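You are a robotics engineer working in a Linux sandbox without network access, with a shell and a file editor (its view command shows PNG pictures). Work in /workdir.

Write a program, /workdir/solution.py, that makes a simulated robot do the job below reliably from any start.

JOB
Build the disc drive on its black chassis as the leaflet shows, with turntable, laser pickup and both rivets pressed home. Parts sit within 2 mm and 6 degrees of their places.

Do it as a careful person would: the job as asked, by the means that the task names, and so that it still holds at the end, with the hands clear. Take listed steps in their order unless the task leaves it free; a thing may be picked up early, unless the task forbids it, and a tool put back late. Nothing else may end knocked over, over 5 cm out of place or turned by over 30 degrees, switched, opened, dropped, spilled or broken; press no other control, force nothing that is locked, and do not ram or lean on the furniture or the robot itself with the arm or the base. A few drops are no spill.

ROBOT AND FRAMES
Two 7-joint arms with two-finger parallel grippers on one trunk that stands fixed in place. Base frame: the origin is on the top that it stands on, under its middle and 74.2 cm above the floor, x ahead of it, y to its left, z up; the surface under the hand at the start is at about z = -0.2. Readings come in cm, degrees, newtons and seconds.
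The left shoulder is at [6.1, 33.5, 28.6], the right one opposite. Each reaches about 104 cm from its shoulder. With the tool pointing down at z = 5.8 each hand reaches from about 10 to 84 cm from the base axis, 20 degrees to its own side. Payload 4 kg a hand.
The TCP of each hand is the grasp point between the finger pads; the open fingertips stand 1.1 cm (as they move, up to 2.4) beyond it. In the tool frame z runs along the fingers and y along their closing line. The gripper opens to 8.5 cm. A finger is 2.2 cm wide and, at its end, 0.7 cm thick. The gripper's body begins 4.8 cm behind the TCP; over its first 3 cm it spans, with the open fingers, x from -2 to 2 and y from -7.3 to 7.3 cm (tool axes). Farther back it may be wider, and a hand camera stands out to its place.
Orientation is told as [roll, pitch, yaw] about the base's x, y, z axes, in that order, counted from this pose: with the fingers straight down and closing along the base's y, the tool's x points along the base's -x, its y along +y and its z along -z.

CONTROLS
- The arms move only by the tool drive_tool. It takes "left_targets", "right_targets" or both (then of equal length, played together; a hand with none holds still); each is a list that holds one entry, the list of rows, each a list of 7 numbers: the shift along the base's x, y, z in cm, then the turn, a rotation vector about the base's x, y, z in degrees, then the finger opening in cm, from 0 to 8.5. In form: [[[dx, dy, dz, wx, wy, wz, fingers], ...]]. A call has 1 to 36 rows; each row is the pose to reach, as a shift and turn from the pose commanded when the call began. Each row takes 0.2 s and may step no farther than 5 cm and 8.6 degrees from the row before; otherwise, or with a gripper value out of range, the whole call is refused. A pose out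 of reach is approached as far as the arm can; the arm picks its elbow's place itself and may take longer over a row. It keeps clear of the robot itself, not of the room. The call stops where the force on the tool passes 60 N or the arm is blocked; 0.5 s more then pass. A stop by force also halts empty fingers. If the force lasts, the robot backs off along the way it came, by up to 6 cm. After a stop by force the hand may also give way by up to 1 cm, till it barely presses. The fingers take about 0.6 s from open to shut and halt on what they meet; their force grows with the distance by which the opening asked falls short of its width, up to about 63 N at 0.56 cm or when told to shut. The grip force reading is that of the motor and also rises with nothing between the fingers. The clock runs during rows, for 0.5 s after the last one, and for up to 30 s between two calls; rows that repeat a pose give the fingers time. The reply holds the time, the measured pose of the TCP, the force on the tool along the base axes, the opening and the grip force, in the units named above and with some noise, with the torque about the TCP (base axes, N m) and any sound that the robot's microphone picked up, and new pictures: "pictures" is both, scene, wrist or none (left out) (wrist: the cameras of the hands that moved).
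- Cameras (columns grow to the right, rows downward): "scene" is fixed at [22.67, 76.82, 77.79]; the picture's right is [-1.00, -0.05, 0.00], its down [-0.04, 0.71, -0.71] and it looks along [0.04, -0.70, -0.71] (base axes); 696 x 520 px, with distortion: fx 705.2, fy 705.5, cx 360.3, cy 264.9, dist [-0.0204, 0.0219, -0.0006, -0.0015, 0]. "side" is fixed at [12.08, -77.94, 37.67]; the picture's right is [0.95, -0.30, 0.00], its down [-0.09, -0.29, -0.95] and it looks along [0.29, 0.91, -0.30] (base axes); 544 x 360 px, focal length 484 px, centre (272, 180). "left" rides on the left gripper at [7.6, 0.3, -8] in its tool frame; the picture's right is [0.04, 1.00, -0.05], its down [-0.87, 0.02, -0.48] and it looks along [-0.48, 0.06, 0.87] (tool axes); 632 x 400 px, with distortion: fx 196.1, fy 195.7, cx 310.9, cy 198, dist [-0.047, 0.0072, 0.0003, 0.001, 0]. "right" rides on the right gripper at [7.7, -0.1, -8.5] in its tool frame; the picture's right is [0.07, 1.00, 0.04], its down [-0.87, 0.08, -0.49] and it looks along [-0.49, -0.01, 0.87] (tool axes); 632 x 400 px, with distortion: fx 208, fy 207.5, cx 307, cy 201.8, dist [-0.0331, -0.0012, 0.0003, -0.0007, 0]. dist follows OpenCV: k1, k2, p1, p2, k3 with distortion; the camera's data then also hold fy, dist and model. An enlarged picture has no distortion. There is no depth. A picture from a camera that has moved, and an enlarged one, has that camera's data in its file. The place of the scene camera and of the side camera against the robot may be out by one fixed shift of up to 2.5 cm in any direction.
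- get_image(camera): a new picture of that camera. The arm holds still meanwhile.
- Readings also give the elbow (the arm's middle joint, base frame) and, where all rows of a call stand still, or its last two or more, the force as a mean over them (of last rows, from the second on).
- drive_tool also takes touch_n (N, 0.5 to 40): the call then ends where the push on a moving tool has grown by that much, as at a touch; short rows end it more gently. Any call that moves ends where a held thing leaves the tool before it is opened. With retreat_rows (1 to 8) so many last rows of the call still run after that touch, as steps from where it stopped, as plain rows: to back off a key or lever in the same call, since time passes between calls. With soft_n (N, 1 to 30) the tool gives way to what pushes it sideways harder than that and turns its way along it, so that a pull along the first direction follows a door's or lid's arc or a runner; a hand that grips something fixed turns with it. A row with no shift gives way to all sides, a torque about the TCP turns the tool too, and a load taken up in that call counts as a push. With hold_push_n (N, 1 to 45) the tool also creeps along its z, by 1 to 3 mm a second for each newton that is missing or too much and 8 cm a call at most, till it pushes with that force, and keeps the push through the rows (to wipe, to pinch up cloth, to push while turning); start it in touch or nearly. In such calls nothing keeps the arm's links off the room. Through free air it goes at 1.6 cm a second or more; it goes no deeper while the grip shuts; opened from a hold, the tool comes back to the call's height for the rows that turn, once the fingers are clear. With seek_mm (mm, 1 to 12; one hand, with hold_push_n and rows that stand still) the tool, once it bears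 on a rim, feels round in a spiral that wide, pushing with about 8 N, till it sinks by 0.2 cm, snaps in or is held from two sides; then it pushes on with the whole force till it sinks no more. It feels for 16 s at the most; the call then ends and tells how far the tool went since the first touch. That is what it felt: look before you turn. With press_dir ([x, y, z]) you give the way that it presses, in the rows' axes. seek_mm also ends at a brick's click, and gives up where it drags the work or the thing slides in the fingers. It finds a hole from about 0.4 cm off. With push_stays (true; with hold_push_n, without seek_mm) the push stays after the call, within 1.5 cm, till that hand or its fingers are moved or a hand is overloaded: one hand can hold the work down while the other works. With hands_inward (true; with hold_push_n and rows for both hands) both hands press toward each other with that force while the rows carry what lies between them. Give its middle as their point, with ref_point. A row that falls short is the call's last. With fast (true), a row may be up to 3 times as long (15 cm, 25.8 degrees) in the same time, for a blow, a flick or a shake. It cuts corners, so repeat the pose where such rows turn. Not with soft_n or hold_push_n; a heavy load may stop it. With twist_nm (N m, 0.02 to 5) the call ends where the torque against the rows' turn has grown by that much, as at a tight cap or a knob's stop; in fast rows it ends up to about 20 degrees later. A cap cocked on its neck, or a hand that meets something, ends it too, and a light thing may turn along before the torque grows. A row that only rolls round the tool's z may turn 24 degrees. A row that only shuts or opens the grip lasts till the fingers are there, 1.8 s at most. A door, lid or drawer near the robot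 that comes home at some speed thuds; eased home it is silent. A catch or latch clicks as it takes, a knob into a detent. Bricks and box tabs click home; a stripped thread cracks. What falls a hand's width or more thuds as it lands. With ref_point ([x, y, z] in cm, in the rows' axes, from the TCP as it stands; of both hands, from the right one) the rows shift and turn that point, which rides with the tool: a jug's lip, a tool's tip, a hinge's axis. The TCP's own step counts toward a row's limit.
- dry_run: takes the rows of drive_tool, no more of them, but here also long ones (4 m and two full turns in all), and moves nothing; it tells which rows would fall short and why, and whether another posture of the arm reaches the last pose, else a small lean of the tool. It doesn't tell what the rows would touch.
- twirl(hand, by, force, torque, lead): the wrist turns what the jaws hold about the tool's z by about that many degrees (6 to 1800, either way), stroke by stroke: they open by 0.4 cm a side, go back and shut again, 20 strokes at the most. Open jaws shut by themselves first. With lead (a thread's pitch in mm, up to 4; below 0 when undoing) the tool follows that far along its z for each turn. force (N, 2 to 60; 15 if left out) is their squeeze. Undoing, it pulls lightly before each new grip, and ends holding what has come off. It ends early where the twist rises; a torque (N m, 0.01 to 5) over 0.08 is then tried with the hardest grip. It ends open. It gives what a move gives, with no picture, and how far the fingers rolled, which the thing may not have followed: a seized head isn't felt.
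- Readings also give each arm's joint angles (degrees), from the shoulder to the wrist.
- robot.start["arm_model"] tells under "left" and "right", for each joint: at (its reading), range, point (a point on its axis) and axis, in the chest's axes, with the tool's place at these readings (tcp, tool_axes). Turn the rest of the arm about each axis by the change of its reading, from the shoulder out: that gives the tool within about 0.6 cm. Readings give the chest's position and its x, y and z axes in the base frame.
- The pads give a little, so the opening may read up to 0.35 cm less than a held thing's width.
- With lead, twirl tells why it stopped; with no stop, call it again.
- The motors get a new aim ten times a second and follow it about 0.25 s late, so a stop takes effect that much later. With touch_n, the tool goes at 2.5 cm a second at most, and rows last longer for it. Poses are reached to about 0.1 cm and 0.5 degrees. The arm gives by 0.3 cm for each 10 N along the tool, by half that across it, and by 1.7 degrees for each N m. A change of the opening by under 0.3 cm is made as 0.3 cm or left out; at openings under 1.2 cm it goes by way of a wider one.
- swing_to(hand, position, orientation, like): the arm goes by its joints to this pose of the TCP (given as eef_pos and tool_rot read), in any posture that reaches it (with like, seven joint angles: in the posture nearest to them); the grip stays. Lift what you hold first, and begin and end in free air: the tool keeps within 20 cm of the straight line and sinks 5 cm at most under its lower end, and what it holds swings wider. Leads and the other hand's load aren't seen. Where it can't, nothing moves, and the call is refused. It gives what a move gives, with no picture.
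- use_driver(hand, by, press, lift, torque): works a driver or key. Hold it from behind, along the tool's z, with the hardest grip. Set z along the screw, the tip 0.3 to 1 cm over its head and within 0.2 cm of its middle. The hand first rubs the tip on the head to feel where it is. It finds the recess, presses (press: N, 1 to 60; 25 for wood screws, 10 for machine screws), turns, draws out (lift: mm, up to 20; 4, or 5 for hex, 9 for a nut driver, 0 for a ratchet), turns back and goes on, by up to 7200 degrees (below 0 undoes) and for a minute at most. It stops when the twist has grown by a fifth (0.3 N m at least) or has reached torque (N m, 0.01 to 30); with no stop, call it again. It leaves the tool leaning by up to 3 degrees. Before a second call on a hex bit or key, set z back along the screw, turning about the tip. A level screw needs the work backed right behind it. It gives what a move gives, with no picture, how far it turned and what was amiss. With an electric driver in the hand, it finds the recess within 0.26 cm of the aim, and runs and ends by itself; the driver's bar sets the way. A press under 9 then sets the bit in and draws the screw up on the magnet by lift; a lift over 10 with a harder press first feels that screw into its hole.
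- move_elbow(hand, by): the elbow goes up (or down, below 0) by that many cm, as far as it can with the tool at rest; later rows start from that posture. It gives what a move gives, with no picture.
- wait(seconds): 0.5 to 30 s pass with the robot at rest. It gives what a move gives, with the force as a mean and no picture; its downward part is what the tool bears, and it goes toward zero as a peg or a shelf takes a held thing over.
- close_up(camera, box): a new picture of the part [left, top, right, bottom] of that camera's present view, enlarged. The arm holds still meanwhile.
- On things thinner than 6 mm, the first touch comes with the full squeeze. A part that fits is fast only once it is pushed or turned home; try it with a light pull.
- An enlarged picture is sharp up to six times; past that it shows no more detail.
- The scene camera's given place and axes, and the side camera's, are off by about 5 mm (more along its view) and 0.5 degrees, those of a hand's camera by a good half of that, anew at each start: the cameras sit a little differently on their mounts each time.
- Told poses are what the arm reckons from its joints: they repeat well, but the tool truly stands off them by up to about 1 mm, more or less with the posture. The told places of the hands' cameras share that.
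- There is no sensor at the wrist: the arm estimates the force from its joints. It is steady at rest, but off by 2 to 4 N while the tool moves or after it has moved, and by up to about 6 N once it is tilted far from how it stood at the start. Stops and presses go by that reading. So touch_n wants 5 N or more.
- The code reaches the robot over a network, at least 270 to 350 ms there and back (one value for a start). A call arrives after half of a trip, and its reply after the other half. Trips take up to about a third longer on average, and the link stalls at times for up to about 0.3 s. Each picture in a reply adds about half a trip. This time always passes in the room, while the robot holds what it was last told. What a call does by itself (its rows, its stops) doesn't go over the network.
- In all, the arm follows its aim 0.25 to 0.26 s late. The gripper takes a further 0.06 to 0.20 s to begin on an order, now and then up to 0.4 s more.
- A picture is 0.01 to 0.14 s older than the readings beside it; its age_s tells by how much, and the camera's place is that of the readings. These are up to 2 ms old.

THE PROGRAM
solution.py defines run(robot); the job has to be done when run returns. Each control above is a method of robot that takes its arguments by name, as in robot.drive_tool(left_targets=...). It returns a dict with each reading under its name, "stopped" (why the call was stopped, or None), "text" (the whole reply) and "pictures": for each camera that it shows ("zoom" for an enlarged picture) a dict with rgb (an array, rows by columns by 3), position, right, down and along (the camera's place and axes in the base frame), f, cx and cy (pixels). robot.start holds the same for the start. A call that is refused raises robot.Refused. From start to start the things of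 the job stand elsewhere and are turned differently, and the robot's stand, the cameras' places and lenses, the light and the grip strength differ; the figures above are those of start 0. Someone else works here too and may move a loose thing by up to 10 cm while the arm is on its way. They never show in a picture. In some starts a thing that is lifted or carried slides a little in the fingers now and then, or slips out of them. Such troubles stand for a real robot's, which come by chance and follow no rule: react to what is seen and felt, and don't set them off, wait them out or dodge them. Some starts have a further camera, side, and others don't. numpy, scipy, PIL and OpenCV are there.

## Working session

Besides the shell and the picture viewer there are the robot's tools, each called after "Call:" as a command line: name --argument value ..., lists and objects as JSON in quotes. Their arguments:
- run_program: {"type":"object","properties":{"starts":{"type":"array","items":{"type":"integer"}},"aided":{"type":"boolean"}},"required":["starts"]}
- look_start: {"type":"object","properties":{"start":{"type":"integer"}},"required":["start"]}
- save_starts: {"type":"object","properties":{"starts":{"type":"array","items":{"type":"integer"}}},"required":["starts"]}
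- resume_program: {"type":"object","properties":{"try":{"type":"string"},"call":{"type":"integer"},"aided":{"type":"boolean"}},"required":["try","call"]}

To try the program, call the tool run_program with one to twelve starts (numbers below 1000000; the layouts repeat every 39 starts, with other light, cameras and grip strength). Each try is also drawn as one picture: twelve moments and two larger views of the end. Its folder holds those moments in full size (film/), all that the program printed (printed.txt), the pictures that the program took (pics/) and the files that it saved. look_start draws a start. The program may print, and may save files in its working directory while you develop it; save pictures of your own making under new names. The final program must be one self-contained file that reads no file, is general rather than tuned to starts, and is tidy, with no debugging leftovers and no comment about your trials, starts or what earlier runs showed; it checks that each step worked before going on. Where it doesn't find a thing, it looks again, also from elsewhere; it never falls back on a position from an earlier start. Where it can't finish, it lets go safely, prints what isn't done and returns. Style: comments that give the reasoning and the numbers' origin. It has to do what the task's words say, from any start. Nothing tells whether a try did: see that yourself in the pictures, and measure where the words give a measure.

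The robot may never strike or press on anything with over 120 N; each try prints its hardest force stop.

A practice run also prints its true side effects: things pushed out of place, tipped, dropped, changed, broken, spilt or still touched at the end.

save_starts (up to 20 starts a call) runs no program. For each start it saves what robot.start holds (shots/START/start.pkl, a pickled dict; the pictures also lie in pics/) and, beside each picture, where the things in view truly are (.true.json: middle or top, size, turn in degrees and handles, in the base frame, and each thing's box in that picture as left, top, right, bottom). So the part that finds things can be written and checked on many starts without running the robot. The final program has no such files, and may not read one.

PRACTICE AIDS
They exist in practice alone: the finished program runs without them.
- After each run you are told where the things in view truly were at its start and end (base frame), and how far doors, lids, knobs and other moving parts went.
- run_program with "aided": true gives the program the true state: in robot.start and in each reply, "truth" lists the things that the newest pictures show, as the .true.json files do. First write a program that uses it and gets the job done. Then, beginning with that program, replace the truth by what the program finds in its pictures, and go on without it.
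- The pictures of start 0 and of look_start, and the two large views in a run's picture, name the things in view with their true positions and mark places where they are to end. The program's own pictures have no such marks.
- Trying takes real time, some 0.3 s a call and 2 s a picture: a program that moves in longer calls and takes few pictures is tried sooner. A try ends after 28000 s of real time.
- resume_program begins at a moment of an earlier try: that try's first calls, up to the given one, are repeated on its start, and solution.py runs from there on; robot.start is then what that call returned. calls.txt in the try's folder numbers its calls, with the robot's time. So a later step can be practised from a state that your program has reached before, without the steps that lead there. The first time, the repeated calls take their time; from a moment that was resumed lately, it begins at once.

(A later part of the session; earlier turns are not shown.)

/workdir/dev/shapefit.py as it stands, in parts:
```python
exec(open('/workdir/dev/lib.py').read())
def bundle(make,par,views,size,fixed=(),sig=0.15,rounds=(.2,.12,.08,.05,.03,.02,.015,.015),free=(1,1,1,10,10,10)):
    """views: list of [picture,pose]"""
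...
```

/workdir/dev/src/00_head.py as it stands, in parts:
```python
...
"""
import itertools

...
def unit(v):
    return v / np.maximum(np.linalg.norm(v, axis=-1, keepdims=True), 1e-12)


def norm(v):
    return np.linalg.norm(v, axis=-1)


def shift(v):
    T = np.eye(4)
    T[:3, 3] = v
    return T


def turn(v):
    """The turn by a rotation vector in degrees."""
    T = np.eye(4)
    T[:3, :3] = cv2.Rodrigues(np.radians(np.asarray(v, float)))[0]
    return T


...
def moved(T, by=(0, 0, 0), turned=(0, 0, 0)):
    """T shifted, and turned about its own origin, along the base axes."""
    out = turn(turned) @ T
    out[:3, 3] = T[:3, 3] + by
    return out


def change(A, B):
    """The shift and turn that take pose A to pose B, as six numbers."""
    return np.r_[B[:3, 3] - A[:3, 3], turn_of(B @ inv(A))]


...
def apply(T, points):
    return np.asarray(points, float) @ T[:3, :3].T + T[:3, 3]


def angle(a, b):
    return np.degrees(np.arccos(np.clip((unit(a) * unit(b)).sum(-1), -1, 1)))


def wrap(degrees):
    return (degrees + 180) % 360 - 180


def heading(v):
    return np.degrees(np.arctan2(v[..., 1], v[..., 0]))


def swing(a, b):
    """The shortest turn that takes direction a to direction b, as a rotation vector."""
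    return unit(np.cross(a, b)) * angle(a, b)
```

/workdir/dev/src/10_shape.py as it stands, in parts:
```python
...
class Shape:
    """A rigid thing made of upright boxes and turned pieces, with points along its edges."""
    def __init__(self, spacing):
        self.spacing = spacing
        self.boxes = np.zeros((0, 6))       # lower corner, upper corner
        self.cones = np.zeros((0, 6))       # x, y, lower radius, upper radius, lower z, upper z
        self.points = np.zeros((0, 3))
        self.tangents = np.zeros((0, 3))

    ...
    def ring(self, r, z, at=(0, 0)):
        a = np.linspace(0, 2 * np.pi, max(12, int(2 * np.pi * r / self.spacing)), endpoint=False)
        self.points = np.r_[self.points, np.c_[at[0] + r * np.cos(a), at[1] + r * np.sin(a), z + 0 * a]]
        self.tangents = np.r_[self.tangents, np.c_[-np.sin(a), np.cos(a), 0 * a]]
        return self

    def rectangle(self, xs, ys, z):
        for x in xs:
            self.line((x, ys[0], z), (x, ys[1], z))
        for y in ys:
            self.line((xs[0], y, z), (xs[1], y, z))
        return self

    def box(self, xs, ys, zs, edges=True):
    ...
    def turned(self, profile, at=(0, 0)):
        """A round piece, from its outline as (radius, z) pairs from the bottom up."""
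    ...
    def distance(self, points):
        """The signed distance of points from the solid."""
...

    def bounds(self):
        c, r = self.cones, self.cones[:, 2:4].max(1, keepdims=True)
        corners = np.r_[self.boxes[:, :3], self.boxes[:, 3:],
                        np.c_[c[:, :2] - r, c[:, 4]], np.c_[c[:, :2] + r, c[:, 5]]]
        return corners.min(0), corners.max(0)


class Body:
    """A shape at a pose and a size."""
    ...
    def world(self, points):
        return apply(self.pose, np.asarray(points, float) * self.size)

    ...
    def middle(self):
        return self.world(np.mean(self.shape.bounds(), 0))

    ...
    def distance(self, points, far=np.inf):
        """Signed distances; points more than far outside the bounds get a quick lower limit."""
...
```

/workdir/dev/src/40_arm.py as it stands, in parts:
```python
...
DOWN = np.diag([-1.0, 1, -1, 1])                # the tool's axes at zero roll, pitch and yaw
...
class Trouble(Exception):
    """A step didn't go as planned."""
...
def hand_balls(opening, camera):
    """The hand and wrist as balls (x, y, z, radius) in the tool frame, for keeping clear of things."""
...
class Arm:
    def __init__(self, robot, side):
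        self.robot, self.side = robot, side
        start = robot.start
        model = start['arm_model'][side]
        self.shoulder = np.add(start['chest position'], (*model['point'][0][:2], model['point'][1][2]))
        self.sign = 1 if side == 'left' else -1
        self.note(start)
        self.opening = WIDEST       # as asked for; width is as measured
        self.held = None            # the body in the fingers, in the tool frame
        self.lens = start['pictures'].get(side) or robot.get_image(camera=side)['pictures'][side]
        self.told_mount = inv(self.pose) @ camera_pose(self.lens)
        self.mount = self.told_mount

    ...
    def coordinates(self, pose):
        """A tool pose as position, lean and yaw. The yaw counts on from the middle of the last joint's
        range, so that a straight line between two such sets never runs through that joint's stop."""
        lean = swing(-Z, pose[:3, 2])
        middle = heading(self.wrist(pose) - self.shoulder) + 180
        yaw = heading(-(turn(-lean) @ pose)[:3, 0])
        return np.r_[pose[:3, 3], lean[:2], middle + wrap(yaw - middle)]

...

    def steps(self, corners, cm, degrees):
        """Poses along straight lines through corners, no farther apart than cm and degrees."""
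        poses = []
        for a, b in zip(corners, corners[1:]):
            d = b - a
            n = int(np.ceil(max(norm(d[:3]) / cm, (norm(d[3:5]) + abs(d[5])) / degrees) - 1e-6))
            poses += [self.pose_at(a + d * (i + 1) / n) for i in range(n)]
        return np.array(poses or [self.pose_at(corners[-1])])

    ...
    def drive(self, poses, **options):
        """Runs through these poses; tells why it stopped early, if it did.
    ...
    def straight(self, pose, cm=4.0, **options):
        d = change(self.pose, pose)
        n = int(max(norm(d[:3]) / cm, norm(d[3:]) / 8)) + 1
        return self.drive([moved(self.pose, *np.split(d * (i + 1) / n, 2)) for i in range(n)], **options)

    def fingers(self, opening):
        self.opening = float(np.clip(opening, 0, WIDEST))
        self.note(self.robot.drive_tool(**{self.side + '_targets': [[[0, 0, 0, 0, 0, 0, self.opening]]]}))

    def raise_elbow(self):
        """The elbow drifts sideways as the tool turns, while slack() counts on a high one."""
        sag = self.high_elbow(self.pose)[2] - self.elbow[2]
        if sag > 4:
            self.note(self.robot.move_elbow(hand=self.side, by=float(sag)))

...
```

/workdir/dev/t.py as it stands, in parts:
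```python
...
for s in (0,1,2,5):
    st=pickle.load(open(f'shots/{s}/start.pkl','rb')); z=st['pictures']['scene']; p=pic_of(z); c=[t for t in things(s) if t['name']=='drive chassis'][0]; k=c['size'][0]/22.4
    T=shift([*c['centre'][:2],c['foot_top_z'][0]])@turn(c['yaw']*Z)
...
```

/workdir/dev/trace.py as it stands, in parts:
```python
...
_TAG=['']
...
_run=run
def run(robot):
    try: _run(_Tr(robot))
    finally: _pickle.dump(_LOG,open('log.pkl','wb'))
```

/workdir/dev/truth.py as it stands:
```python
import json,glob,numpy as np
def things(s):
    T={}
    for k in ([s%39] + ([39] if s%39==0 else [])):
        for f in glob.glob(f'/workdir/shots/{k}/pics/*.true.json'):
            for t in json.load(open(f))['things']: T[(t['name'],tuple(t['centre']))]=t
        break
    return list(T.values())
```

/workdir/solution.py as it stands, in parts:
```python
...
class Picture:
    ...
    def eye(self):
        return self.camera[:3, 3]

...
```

View /workdir/view/m.png

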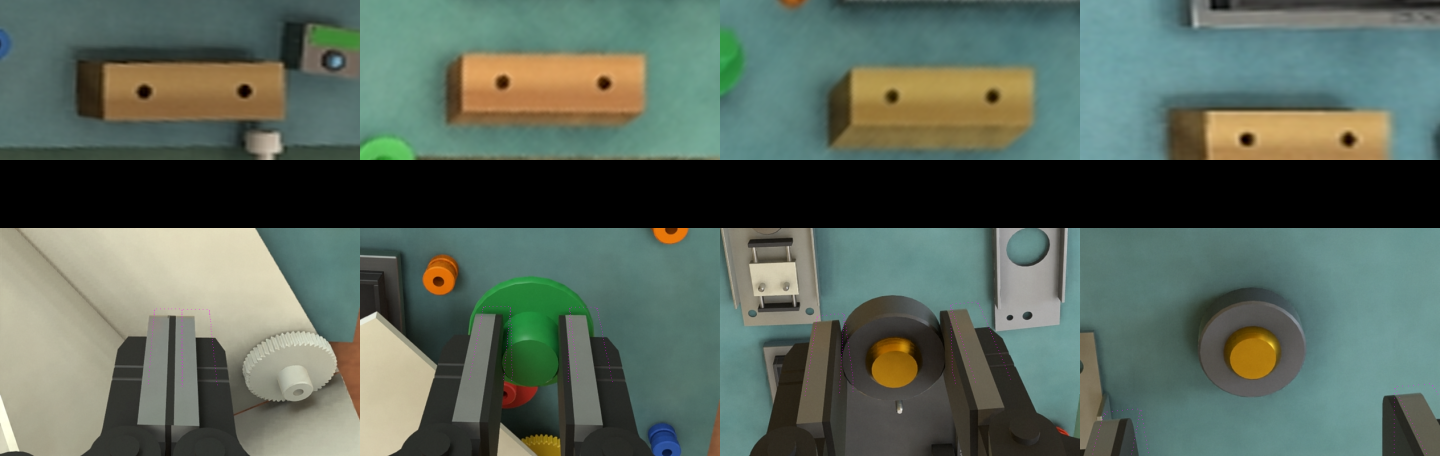

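```bash
cd /workdir; cat > dev/src/20_parts.py <<'E'


# ------------------------------------------------------------------------------------------------
# The kit. Its lengths are read off enlarged pictures and scaled to a chassis 22.4 long; all pieces
# share one size factor, which is measured anew. In the chassis's frame x runs to the right as the
# leaflet draws it, y away from the reader, and z up from the board.
# ------------------------------------------------------------------------------------------------

FLOOR, BOSS, TOWER = 1.1, 2.0, 5.3      # heights of the chassis's floor, pulley boss and towers
GEAR_PINS = (-6.21, -3.38, 2.7), (-7.4, -0.3, 3.3), (-6.2, 2.32, 3.8)
DAMPER_PINS = [(x, y, 3.35) for x in (-1.8, 7.4) for y in (2.0, -2.0)]
RIVET_HOLES = (0, 5.2), (0, -5.2)
BOARD_THICK = 0.9


def chassis_shape():
    shape = Shape(0.2).box((-11.2, 11.2), (-7.3, 7.3), (0, 0.8))
    shape.box((-10.4, 10.4), (-6.5, 6.5), (0, FLOOR), edges=False)
    shape.rectangle((-10.4, 10.4), (-6.5, 6.5), 1.8)
    for z in (FLOOR, 1.8):
        shape.rectangle((-10.17, 10.17), (-6.27, 6.27), z)
    for side in (-1, 1):
        shape.box((side * 10.17, side * 10.4), (-6.5, 6.5), (0, 1.8), edges=False)
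        shape.box((-10.4, 10.4), (side * 6.27, side * 6.5), (0, 1.8), edges=False)
        shape.box((-1.8, 1.8), (side * 4.4, side * 6), (FLOOR, TOWER)).ring(0.32, TOWER, (0, side * 5.2))
        shape.turned([(0.2, TOWER), (0.2, 5.85), (0.12, 6)], (side * 1.2, side * 5.2))
    for x, y, top in (*GEAR_PINS, *DAMPER_PINS):
        shape.turned([(0.25, FLOOR), (0.25, top - 0.15), (0.16, top)], (x, y))
    shape.turned([(0.59, FLOOR), (0.59, BOSS)], GEAR_PINS[2][:2])
    return shape.turned([(1.2, FLOOR), (1.2, 2.4), (1.1, 2.5)], (-4, 4.8))


def frame_shape():
    shape = Shape(0.15).box((-5.6, 5.6), (-2.7, 2.7), (0, 0.2)).box((0.4, 2.8), (-1.5, 1.5), (0.45, 1))
    shape.turned([(1.18, 0.2), (1.18, 1.1), (0.19, 1.1), (0.19, 1.65), (0.12, 1.8)], (-2.8, 0))
    for side in (-1, 1):
        shape.box((-3.6, 3.6), (side * 2.7, side * 2.85), (0, 1.2))
        shape.ring(0.295, 0.2, (4.6, side * 2)).ring(0.295, 0.2, (-4.6, side * 2))
        shape.turned([(0.2, 1), (0.2, 1.45), (0.13, 1.6)], (2, side * 0.8))
    for x in (-0.85, 3.95):
        shape.box((x - 0.15, x + 0.15), (-1.4, 1.4), (0.2, 0.9))
    return shape


def bridge_shape():
    shape = Shape(0.15).box((-2.2, 2.2), (-6.2, 6.2), (0, 0.3)).ring(1.39, 0.3)
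    for side in (-1, 1):
        shape.box((side * 2.0, side * 2.2), (-4, 4), (0.3, 1.1))
        shape.ring(0.335, 0.3, (0, side * 5.2)).ring(0.225, 0.3, (side * 1.2, side * 5.2))
    return shape


def pickup_shape():
    shape = Shape(0.08).box((-1.2, 1.2), (-1.5, 1.5), (0, 1.2)).box((0.2, 1.12), (-1.33, 1.33), (1.2, 1.28))
    return shape.turned([(0.53, 1.2), (0.53, 1.35), (0.3, 1.35), (0.21, 1.42)], (-0.5, 0))


def wheel_shape(foot, disc, hub, bore=0.0, toothed=False):
    """Three cylinders on one another, each as (radius, top). Toothed rims are taken at half depth."""
    shape = Shape(0.1).turned([(foot[0], 0), foot, (disc[0], foot[1]), disc, (hub[0], disc[1]), hub][2 * (not foot[1]):])
    shape.toothed = toothed
    return shape.ring(bore, hub[1]) if bore else shape


CHASSIS = chassis_shape()
BOARD = Shape(1).box((-29, 29), (-15.8, 13.8), (-BOARD_THICK, 0)).box((-11, -2), (-14.3, -11.3), (0, 1.7))
SHAPES = {
    'large gear': wheel_shape((0, 0), (2.25, 0.8), (0.76, 1.9), 0.275, toothed=True),
    'double gear': wheel_shape((0.82, 0.85), (1.95, 1.37), (0.66, 2.4), 0.275, toothed=True),
    'belt pulley': wheel_shape((0.78, 0.65), (1.9, 1.18), (0.66, 2.2), 0.275),
    'disc clamper': wheel_shape((1.32, 0.68), (1.7, 0.95), (0.75, 2.0)),
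    'rubber damper': Shape(0.08).turned([(0.8, 0), (0.8, 0.47), (0.7, 0.47), (0.7, 0.93), (0.8, 0.93), (0.8, 1.4)]).ring(0.275, 1.4).ring(0.275, 0),
    'disc turntable': Shape(0.08).turned([(1.4, 0), (1.4, 0.9), (0.75, 0.9), (0.58, 1.3)]),
    'push rivet': Shape(0.08).turned([(0.2, 0), (0.3, 0.18), (0.3, 1.3), (0.65, 1.3), (0.65, 2.2), (0.55, 2.3)]),
    'motor frame': frame_shape(), 'clamp bridge': bridge_shape(), 'laser pickup': pickup_shape()}
E
cat > dev/src/50_room.py <<'E'


# ------------------------------------------------------------------------------------------------
# Getting about
# ------------------------------------------------------------------------------------------------

HIGH = 36.0     # a TCP height at which the fingers pass over the leaflet, the tallest thing about


class Room:
    """What stands round the hands, and the moves that keep clear of it."""

    def __init__(self, robot):
        self.robot = robot
        self.arms = Arm(robot, 'right'), Arm(robot, 'left')
        stands = Shape(5).turned([(6.5, -1), (6.5, 22)])    # the mast's foot between the arms
        for arm in self.arms:
            stands.turned([(5.2, -1), (5.2, 34)], arm.shoulder[:2])
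        self.things = {'stands': Body(stands, np.eye(4))}
        self.table = HIGH - 14      # till the top has been looked at, the hands stay well above it

    def other(self, arm):
        return self.arms[arm is self.arms[0]]

    def gaps(self, balls, poses, without=(), far=2.5):
        """For each pose, how far these balls stay from everything, up to far."""
        centres = np.einsum('nij,bj->nbi', poses[:, :3, :3], balls[:, :3]) + poses[:, None, :3, 3]
        gaps = centres[..., 2] - self.table - balls[:, 3]
        for name, body in self.things.items():
            if name not in without:
                near = norm(centres - body.middle) - balls[:, 3] < body.radius + far
                radii = np.broadcast_to(balls[:, 3], near.shape)[near]
                gaps[near] = np.minimum(gaps[near], body.distance(centres[near], radii + far) - radii)
        return np.minimum(gaps.min(1), far)

    def bulk(self, arm):
        """The balls of a hand with what it holds."""
        balls = hand_balls(arm.width if arm.held else arm.opening, arm.mount)
        if arm.held:
            points = arm.held.world(arm.held.shape.points[::8])
            balls = np.r_[balls, np.c_[points, np.zeros(len(points))]]
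        return balls

    def route(self, arm, goal, without=()):
        """The corners of a clear way to a pose: as low and direct as there is room for. Else None."""
        a, b = arm.coordinates(arm.pose), arm.coordinates(goal)
        balls = self.bulk(arm)
        ends = np.array([arm.pose, goal])
        end_gaps, slack = self.gaps(balls, ends, without), min(arm.slack(ends).min(), 0) - 1
        # An open spot in front of the arm, to go by where the straight way passes too near its base.
        front = np.r_[arm.shoulder[0] + 29, 0.6 * arm.shoulder[1], 0, (a[3:] + b[3:]) / 2 * (0, 0, 1)]
        top = max(a[2], b[2])
        for via, height in [((), None)] + [(via, z) for via in ((), (front,))
                                           for z in (top, top + 2.5, top + 6, top + 12, max(top, HIGH))]:
            corners = [a, b] if height is None else [a, *(np.r_[c[:2], height, c[3:]] for c in (a, *via, b)), b]
            poses = arm.steps(corners, 1.2, 6)
            if arm.slack(poses).min() < slack:
                continue
            # The arm cuts corners at speed, so it gets 1.5 cm, except where it leaves or nears an end.
            away = norm(poses[:, None, :3, 3] - ends[:, :3, 3] * 1.0)
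            aside = norm(poses[:, None, :2, 3] - ends[:, :2, 3])
            wanted = np.minimum(1.5, (np.minimum(end_gaps - 0.15, 0.4) + 0.25 * aside + 0.02 * away).min(1))
            if (self.gaps(balls, poses, without) >= wanted).all():
                return corners
        return None

    def follow(self, arm, corners):
        """Drives along a route. An empty hand turns faster; each corner is held for a row."""
        poses = []
        for leg in zip(corners, corners[1:]):
            if norm(leg[1] - leg[0]) > 0.02:
                poses += poses[-1:] + list(arm.steps(leg, *((4.5, 8) if arm.held else (6, 15))))
        if not poses:
            return
        stop = arm.drive(poses, **({} if arm.held else {'fast': True}))
        if stop:
            raise Trouble('the %s hand stopped on its way: %s' % (arm.side, stop))

    def travel(self, arm, goal, without=(), corners=None):
        if goal is not arm.park:
            self.park(self.other(arm))
        for _ in range(3):
            corners = corners or self.route(arm, goal, without)
            if corners is None:
                break
            self.follow(arm, corners)
            arm.raise_elbow()
            miss = change(arm.pose, goal)
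            if norm(miss[:3]) < 0.5 and norm(miss[3:]) < 2.5:
                return
            corners = None
        raise Trouble('the %s hand found no way to its goal' % arm.side)

    def park(self, arm):
        if norm(change(arm.pose, arm.park)[:3]) > 3:
            self.travel(arm, arm.park)

    def viewpoints(self, point, distance, arms=None, toward=None):
        """Free poses from which a hand camera sees a point, as (arm, pose), the handiest first.

        The fingers fill the lower half of the picture, so the point is put 15 degrees above its middle.
        toward is the wanted direction of view; without it the tool points down, or else leans a little.
        """
        found = []
        for arm in arms or self.arms:
            sight = arm.mount[:3, :3] @ unit(np.array([0, -0.27, 1]))
            poses, costs = [], []
            leans = [np.zeros(3)] + [22 * turn(a * Z)[:3, 0] for a in range(0, 360, 90)] * (toward is None)
            for lean, yaw in itertools.product(leans, range(0, 360, 30)):
                pose = turn(lean) @ turn(yaw * Z) @ DOWN
                if toward is not None:
                    pose = turn(swing(pose[:3, :3] @ sight, toward)) @ pose
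                pose[:3, 3] = point - pose[:3, :3] @ (arm.mount[:3, 3] + distance * sight)
                poses.append(pose)
                costs.append(arm.effort(pose) + 0.15 * angle(pose[:3, 2], -Z))
            poses = np.array(poses)
            free = np.flatnonzero(arm.slack(poses) > 3)
            free = free[self.gaps(self.bulk(arm), poses[free]) > 1.5]
            found += [(costs[i], arm, poses[i]) for i in free]
        return [entry[1:] for entry in sorted(found, key=lambda entry: entry[0])]

    def go_to_one(self, choices):
        """Takes a hand to the first of these (arm, pose) that it finds a way to."""
        for arm, pose in choices[:8]:
            corners = self.route(arm, pose)
            if corners:
                self.travel(arm, pose, corners=corners)
                return arm
        raise Trouble('no hand can get there')
E
python3 - <<'E'
import re
p='/workdir/dev/src/40_arm.py'; s=open(p).read()
s=s.replace("""        self.sign = 1 if side == 'left' else -1
""","""        out = turn(np.sign(self.shoulder[1]) * 55 * Z)     # parked, it points away from the work
        self.park = shift(self.shoulder * (1, 1, 0)) @ out @ shift((36, 0, HIGH)) @ turn(180 * Z) @ DOWN
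""")
s=s.replace("""    def steps(self, corners""","""    def effort(self, goal, start=None):
        \"\"\"Roughly the seconds that a move takes.\"\"\"
        d = self.coordinates(goal) - self.coordinates(self.pose if start is None else start)
        return norm(d[:3]) / 25 + (norm(d[3:5]) + abs(d[5])) / 60

    def steps(self, corners""")
open(p,'w').write(s)
p='/workdir/dev/src/10_shape.py'; s=open(p).read()
s=s.replace("""        self.spacing = spacing
""","""        self.spacing = spacing
        self.toothed = False
""").replace("    def bounds(self):","    @functools.cached_property\n    def bounds(self):").replace("bounds()","bounds")
open(p,'w').write(s)
p='/workdir/dev/src/00_head.py'; s=open(p).read()
s=s.replace("import itertools","import functools\nimport itertools"); open(p,'w').write(s)
E
python3 - > dev/x2.py <<'E'
import sys; sys.path.insert(0,'/workdir/dev')
from truth import *
D={}
for s in range(39):
    T=things(s); c=[t for t in T if t['name']=='drive chassis']; f=[t for t in T if t['name']=='motor frame'][0]
    D[tuple(f['centre'][:2])]=[*c[0]['centre'][:2],c[0]['yaw'],c[0]['size'][0]/22.4] if c else [f['centre'][0]-7,f['centre'][1]+20,-90,1]
print('TAB=',D)
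print('''
def run(robot):
    room=Room(robot); r,l=room.arms
    f=[t for t in robot.start['truth'] if t['name']=='motor frame'][0]
    x,y,yaw,s=TAB[min(TAB,key=lambda k:norm(np.subtract(k,f['centre'][:2])))]
    _pickle.dump(robot.start['truth'],open('truth.pkl','wb'))
    C=shift([x,y,.4])@turn(yaw*Z); ch=Body(CHASSIS,C,s)
    def go(a,pose): room.follow(a,[a.coordinates(a.pose),a.coordinates(pose)]); a.raise_elbow()
    def look(a,p,rad,tag): _TAG[0]=tag; a.look(np.array(p,float),rad)
    def vp(p,d,arms,yaw):
        V=room.viewpoints(p,d,arms); return sorted(V,key=lambda v:abs(wrap(heading(-v[1][:3,0])-yaw))+2*angle(v[1][:3,2],-Z)+.1*v[0].effort(v[1]))
    for a in (l,r):
        a.straight(moved(a.pose,(min(0,38-a.pose[0,3]),0,HIGH-a.pose[2,3])))
        look(a,apply(a.pose,(1,0,-.3)),3.6,'pads'); a.fingers(0); look(a,apply(a.pose,(1,0,.5)),2,'pads'); a.opening=8.5
    go(l,l.park)
    p=np.array([33,-8,0.]); room.go_to_one(vp(p,52,[r],180)); look(r,p,24,'overview')
    room.table=-.5; room.things['chassis']=ch
    room.things['leaflet']=Body(Shape(5).box((-28,38),(0,36),(-20,0)),C@shift((0,15.5,-.9))@turn(62*X))
    for a in (r,l):
        sg=1 if a is r else -1
        for d,yw,off in ((24,180,0),(24,-sg*60,0),(24,sg*90,0),(44,180,0)):
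            room.go_to_one(vp(ch.world((0,0,2)),d,[a],yw)); look(a,ch.world((0,0,2)),8.5,'cal')
        for X_,Y_ in (((0,7),(25,7),(25,-14),(0,-14)) if a is r else ((-25,-14),(-25,7))):
            p=apply(C,(X_,Y_,0)); V=vp(p,47,[a],180) or vp(p,40,[a],180); room.go_to_one(V); look(a,p,12.7,'tile')
    p=apply(C,(-10,24,12)); a=room.go_to_one(room.viewpoints(p,33,None,C[:3,:3]@unit(np.array([0,1,-1.]))))
    look(a,apply(C,(-5,24,12)),17,'leaflet'); look(a,apply(C,(-13,24,12)),6.5,'panel')
''')
E
cat dev/src/*.py dev/x2.py dev/trace.py > solution.py
```

```text
(no output)
```

Call:
run_program --starts '[1,8]' --aided true

```text
start 1: the program ran to its end; ended at 75 s after 45 calls; force stops 0; side effects: none; picture: runs/008_start1/film.png
truly, at the start (base frame, cm): rubber damper middle [50.5, 14.6, -0.3], turned -47.0 degrees; rubber damper middle [19.7, 22.3, -0.3], turned -6.0 degrees; rubber damper middle [27.0, 10.8, 0.6], turned 13.0 degrees; rubber damper middle [25.5, 18.9, 0.6], turned -8.0 degrees; motor frame middle [37.4, -27.5, 0.8], turned 138.0 degrees; large gear middle [46.6, 16.7, 0.8], turned -18.0 degrees; double gear middle [32.9, 11.5, 1.1], turned -55.0 degrees; belt pulley middle [42.7, 5.7, 1.0], turned 135.0 degrees; clamp bridge middle [22.8, -27.4, 0.5], turned -177.0 degrees; disc clamper middle [19.0, 6.2, 0.5], turned 33.0 degrees; laser pickup middle [15.1, -38.4, -0.2], turned 54.0 degrees; disc turntable middle [27.6, -28.2, 0.6], turned 103.0 degrees; push rivet middle [16.3, -20.5, -0.3], turned -141.0 degrees; push rivet middle [37.2, 16.7, 0.6], turned -174.0 degrees; drive chassis middle [33.9, -9.1, 2.8], turned -94.0 degrees; teal job board middle [33.0, -9.0, 0.3], turned -94.0 degrees
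truly, at the end (base frame, cm): rubber damper middle [50.5, 14.6, -0.3], turned -47.0 degrees; rubber damper middle [19.7, 22.3, -0.3], turned -6.0 degrees; rubber damper middle [27.0, 10.8, 0.6], turned 13.0 degrees; rubber damper middle [25.5, 18.9, 0.6], turned -8.0 degrees; motor frame middle [37.4, -27.5, 0.8], turned 138.0 degrees; large gear middle [46.6, 16.7, 0.8], turned -18.0 degrees; double gear middle [32.9, 11.5, 1.1], turned -55.0 degrees; belt pulley middle [42.7, 5.7, 1.0], turned 135.0 degrees; clamp bridge middle [22.8, -27.4, 0.5], turned -177.0 degrees; disc clamper middle [19.0, 6.2, 0.5], turned 33.0 degrees; laser pickup middle [15.1, -38.4, -0.2], turned 54.0 degrees; disc turntable middle [27.6, -28.2, 0.6], turned 103.0 degrees; push rivet middle [16.3, -20.5, -0.3], turned -141.0 degrees; push rivet middle [37.2, 16.7, 0.6], turned -174.0 degrees; disc drive leaflet middle [59.4, -13.0, 11.5], turned -90.0 degrees; drive chassis middle [33.9, -9.1, 2.8], turned -94.0 degrees

start 8: the program ran to its end; ended at 82 s after 47 calls; force stops 0; side effects: none; picture: runs/008_start8/film.png
truly, at the start (base frame, cm): rubber damper middle [30.4, 26.1, 1.2], turned -9.0 degrees; rubber damper middle [23.6, 25.9, 1.2], turned 155.0 degrees; rubber damper middle [19.7, 26.1, 1.2], turned -20.0 degrees; rubber damper middle [27.6, 22.4, 1.2], turned 12.0 degrees; motor frame middle [46.1, -19.8, 1.4], turned 117.0 degrees; large gear middle [28.4, 13.3, 1.4], turned 126.0 degrees; double gear middle [22.7, -9.0, 1.7], turned -159.0 degrees; belt pulley middle [38.5, 15.2, 1.6], turned -151.0 degrees; clamp bridge middle [27.3, -22.2, 1.0], turned -172.0 degrees; disc clamper middle [45.8, 5.8, 1.5], turned 68.0 degrees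; laser pickup middle [33.9, -20.6, 1.2], turned -169.0 degrees; disc turntable middle [36.5, -32.7, 0.8], turned 128.0 degrees; push rivet middle [46.2, 28.7, 1.1], turned -29.0 degrees; push rivet middle [15.6, 20.7, 0.2], turned -27.0 degrees; disc drive leaflet middle [63.7, -12.9, 13.7], turned -85.0 degrees; drive chassis middle [35.7, -1.7, 3.5], turned -85.0 degrees
truly, at the end (base frame, cm): rubber damper middle [30.4, 26.1, 1.2], turned -9.0 degrees; rubber damper middle [23.6, 25.9, 1.2], turned 155.0 degrees; rubber damper middle [19.7, 26.1, 1.2], turned -20.0 degrees; rubber damper middle [27.6, 22.4, 1.2], turned 12.0 degrees; motor frame middle [46.1, -19.8, 1.4], turned 117.0 degrees; large gear middle [28.4, 13.3, 1.4], turned 126.0 degrees; double gear middle [22.7, -9.0, 1.7], turned -159.0 degrees; belt pulley middle [38.5, 15.2, 1.6], turned -151.0 degrees; clamp bridge middle [27.3, -22.2, 1.0], turned -172.0 degrees; disc clamper middle [45.8, 5.8, 1.5], turned 68.0 degrees; laser pickup middle [33.9, -20.6, 1.2], turned -169.0 degrees; disc turntable middle [36.5, -32.7, 0.8], turned 128.0 degrees; push rivet middle [46.2, 28.7, 1.1], turned -29.0 degrees; push rivet middle [15.6, 20.7, 0.2], turned -27.0 degrees; drive chassis middle [35.7, -1.7, 3.5], turned -85.0 degrees; yellow signal lead middle [34.6, -64.9, -0.2]
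```

```bash
cd /workdir; cut -c1-150 runs/008*/log.txt | head -30
```

```text
  #1 1/1s l drive 3  [38.01, 30.14, 36.01] [0.0, -0.2, 0.0] F [1.4, 0.9, 1.2] w 8.52 0.1 q [-59, 7, -71, 94, 6, 83, 167]  
  #3 3/2s l drive 1  [37.99, 30.11, 36.01] [0.0, 0.0, 0.1] F [1.8, 1.2, 1.3] w 0.0 42.6 q [-59, 7, -71, 94, 7, 83, 167]  
  #5 5/4s r drive 1  [36.61, -8.7, 36.01] [0.0, 0.0, 0.0] F [0.3, -0.3, -1.2] w 8.52 0.1 q [24, 11, -17, 84, 3, 84, 138]  
  #7 7/5s r drive 1  [36.6, -8.7, 35.96] [0.0, 0.0, 0.0] F [0.2, -0.3, -1.1] w 0.0 37.4 q [24, 11, -17, 84, 3, 84, 138]  
  #9 12/8s l drive 16 {'fast': True} [26.67, 62.48, 36.01] [0.2, -0.2, -124.7] F [0.3, -0.8, 1.2] w 8.52 0.0 q [-55, 6, 0, 89, 0, 84, 0]  
  #10 16/11s r drive 13 {'fast': True} [34.32, -6.09, 42.81] [0.0, 0.0, 180.0] F [0.4, -0.8, -0.8] w 8.52 0.0 q [70, 11, 35, 73, -6, 97, -36]  
  #12 18/12s r drive 5 {'fast': True} [30.5, -8.04, 17.56] [0.0, -0.1, 179.7] F [-0.3, -0.5, 0.7] w 8.52 0.0 q [71, 16, 32, 116, -11, 50, -32]  
  #14 21/14s r drive 9 {'fast': True} [34.72, -12.59, 17.47] [0.3, -0.2, -59.5] F [-0.7, -0.3, 0.9] w 8.52 0.1 q [-5, 25, -55, 114, 26, 53, 57]  
  #16 26/17s r drive 15 {'fast': True} [34.95, -5.71, 17.53] [-0.4, 0.0, 89.9] F [0.9, -2.6, -1.8] w 8.52 0.0 q [88, 32, 66, 109, -33, 61, -97]  
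  #17 28/18s r move_ 1 {'by': 4.112798729230292} [34.96, -5.7, 17.54] [-0.3, -0.1, 90.1] F [0.5, -2.2, -0.6] w 8.52 0.2 q [67, 22, 32, 108, -14, 53, -
  #19 30/20s r drive 7 {'fast': True} [33.86, -7.4, 37.21] [0.2, 0.2, 179.9] F [0.6, -2.0, 0.3] w 8.52 0.1 q [36, 9, -7, 84, 1, 86, -44]  
  #21 33/22s r drive 2 {'fast': True} [41.28, -7.73, 38.32] [0.2, -0.4, 179.9] F [-0.4, -1.8, -0.3] w 8.52 0.0 q [32, 17, -4, 72, 1, 91, -36]  
  #23 36/23s r drive 5 {'fast': True} [39.78, -32.74, 38.26] [0.0, -0.2, -179.9] F [-0.2, -1.6, 1.0] w 8.52 0.0 q [7, 3, 8, 89, 0, 87, 0]  
  #25 38/25s r drive 2 {'fast': True} [32.77, -31.26, 35.47] [0.0, -21.8, 179.9] F [0.4, -1.6, -0.9] w 8.52 0.0 q [8, 10, 7, 90, -1, 101, -1]  
  #27 40/27s r drive 5 {'fast': True} [20.33, -6.34, 38.3] [-0.2, 0.0, -179.9] F [-0.1, -2.3, -0.4] w 8.52 0.0 q [37, -1, -23, 93, 0, 87, -60]  
  #29 44/29s r drive 10 {'fast': True} [26.57, -62.6, 36.04] [0.3, -0.4, 125.4] F [-0.1, 0.0, -0.3] w 8.52 0.1 q [-1, 10, 65, 90, -8, 85, 12]  
  #30 48/31s l drive 13 {'fast': True} [31.71, -8.47, 16.98] [0.0, 0.2, 179.8] F [-0.4, -0.8, 1.1] w 8.52 0.1 q [30, 40, -46, 89, 31, 64, -84]  
  #32 52/33s l drive 9 {'fast': True} [35.39, -7.54, 17.0] [-0.3, 0.1, 59.9] F [0.0, 0.5, 1.8] w 8.52 0.1 q [17, 56, -75, 86, 54, 80, 23]  
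  #33 55/35s l move_ 1 {'by': 11.317688211851106} [35.34, -7.5, 16.96] [-0.2, -0.1, 59.9] F [1.1, -1.2, -0.9] w 8.52 0.0 q [44, 34, -16, 87, 10, 59, 5
  #35 59/38s l drive 15 {'fast': True} [33.42, -11.47, 16.96] [0.1, 0.1, -89.8] F [0.3, -0.6, 1.4] w 8.52 0.1 q [84, 41, 45, 83, -30, 68, -124]  
  #37 63/41s l drive 7 {'fast': True} [36.54, -8.01, 36.27] [0.1, -0.1, -180.0] F [1.4, -0.2, 0.9] w 8.52 0.1 q [54, 27, 1, 59, 0, 92, -52]  
  #39 66/43s l drive 5 {'fast': True} [25.2, 17.99, 37.48] [-0.5, -0.1, 179.9] F [0.7, -1.2, 0.3] w 8.52 0.2 q [43, -9, 4, 102, 1, 87, -39]  
  #41 69/45s l drive 4 {'fast': True} [45.86, 16.54, 37.34] [-0.1, 0.0, 179.8] F [1.5, -1.0, -0.2] w 8.52 0.1 q [34, 16, 17, 75, -4, 88, -17]  
  #43 74/48s l drive 15 {'fast': True} [46.76, 0.21, 32.49] [-3.8, -30.7, -0.7] F [0.7, 0.7, 0.9] w 8.52 0.1 q [41, 14, -11, 95, 31, 51, 114]  
  #1 2/1s l drive 5  [37.96, 54.4, 36.02] [0.0, -0.2, -0.1] F [-0.1, 0.1, -0.2] w 8.53 0.0 q [2, 11, 45, 87, -8, 84, -136]  
  #3 4/3s l drive 1  [38.0, 54.43, 36.0] [0.0, 0.0, 0.0] F [-0.4, -0.2, -0.5] w 0.0 72.8 q [2, 11, 45, 87, -8, 85, -136]  
  #5 6/4s r drive 4  [37.93, -6.95, 35.98] [0.0, -0.2, 0.0] F [-0.5, 1.5, -1.3] w 8.53 0.1 q [19, 15, -26, 80, 6, 85, 134]  
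  #7 8/6s r drive 1  [38.0, -6.94, 35.97] [0.0, 0.0, 0.0] F [-0.6, 1.4, -0.4] w 0.0 73.3 q [19, 15, -26, 80, 6, 85, 134]  
  #9 12/9s l drive 9 {'fast': True} [26.62, 62.44, 35.99] [0.0, 0.1, -125.3] F [-0.3, -0.9, 0.4] w 8.53 0.0 q [-86, 8, -36, 89, 5, 83, -5]  
  #10 16/11s r drive 13 {'fast': True} [30.45, -10.79, 43.46] [-0.2, -0.2, 179.8] F [0.1, 1.0, -0.4] w 8.53 0.1 q [39, 2, -2, 80, 0, 97, -42]  
```

```bash
cd /workdir && wc dev/src/*.py dev/*.py && ls runs
```

```text
   81   269  2037 dev/src/00_head.py
  145   773  6202 dev/src/10_shape.py
   75   525  4111 dev/src/20_parts.py
  157  1024  8275 dev/src/30_vision.py
  202  1335  9873 dev/src/40_arm.py
  129   804  6473 dev/src/50_room.py
   22    57  1173 dev/kin0.py
   33   120  2027 dev/lib.py
   12    47   784 dev/logmont.py
   15    50   780 dev/mont.py
   29    50  2535 dev/parshapes.py
   32   126  2307 dev/shapefit.py
   15    52   986 dev/sum.py
   19    67  1663 dev/t.py
   34   138  1829 dev/trace.py
    8    29   301 dev/truth.py
   31    89  1904 dev/x1.py
   28   319  3914 dev/x2.py
   72   240  4664 dev/xlib.py
 1139  6114 61838 total
003_start2
004_start3
005_start2
006_start3
007_start3
008_start1
008_start8
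```

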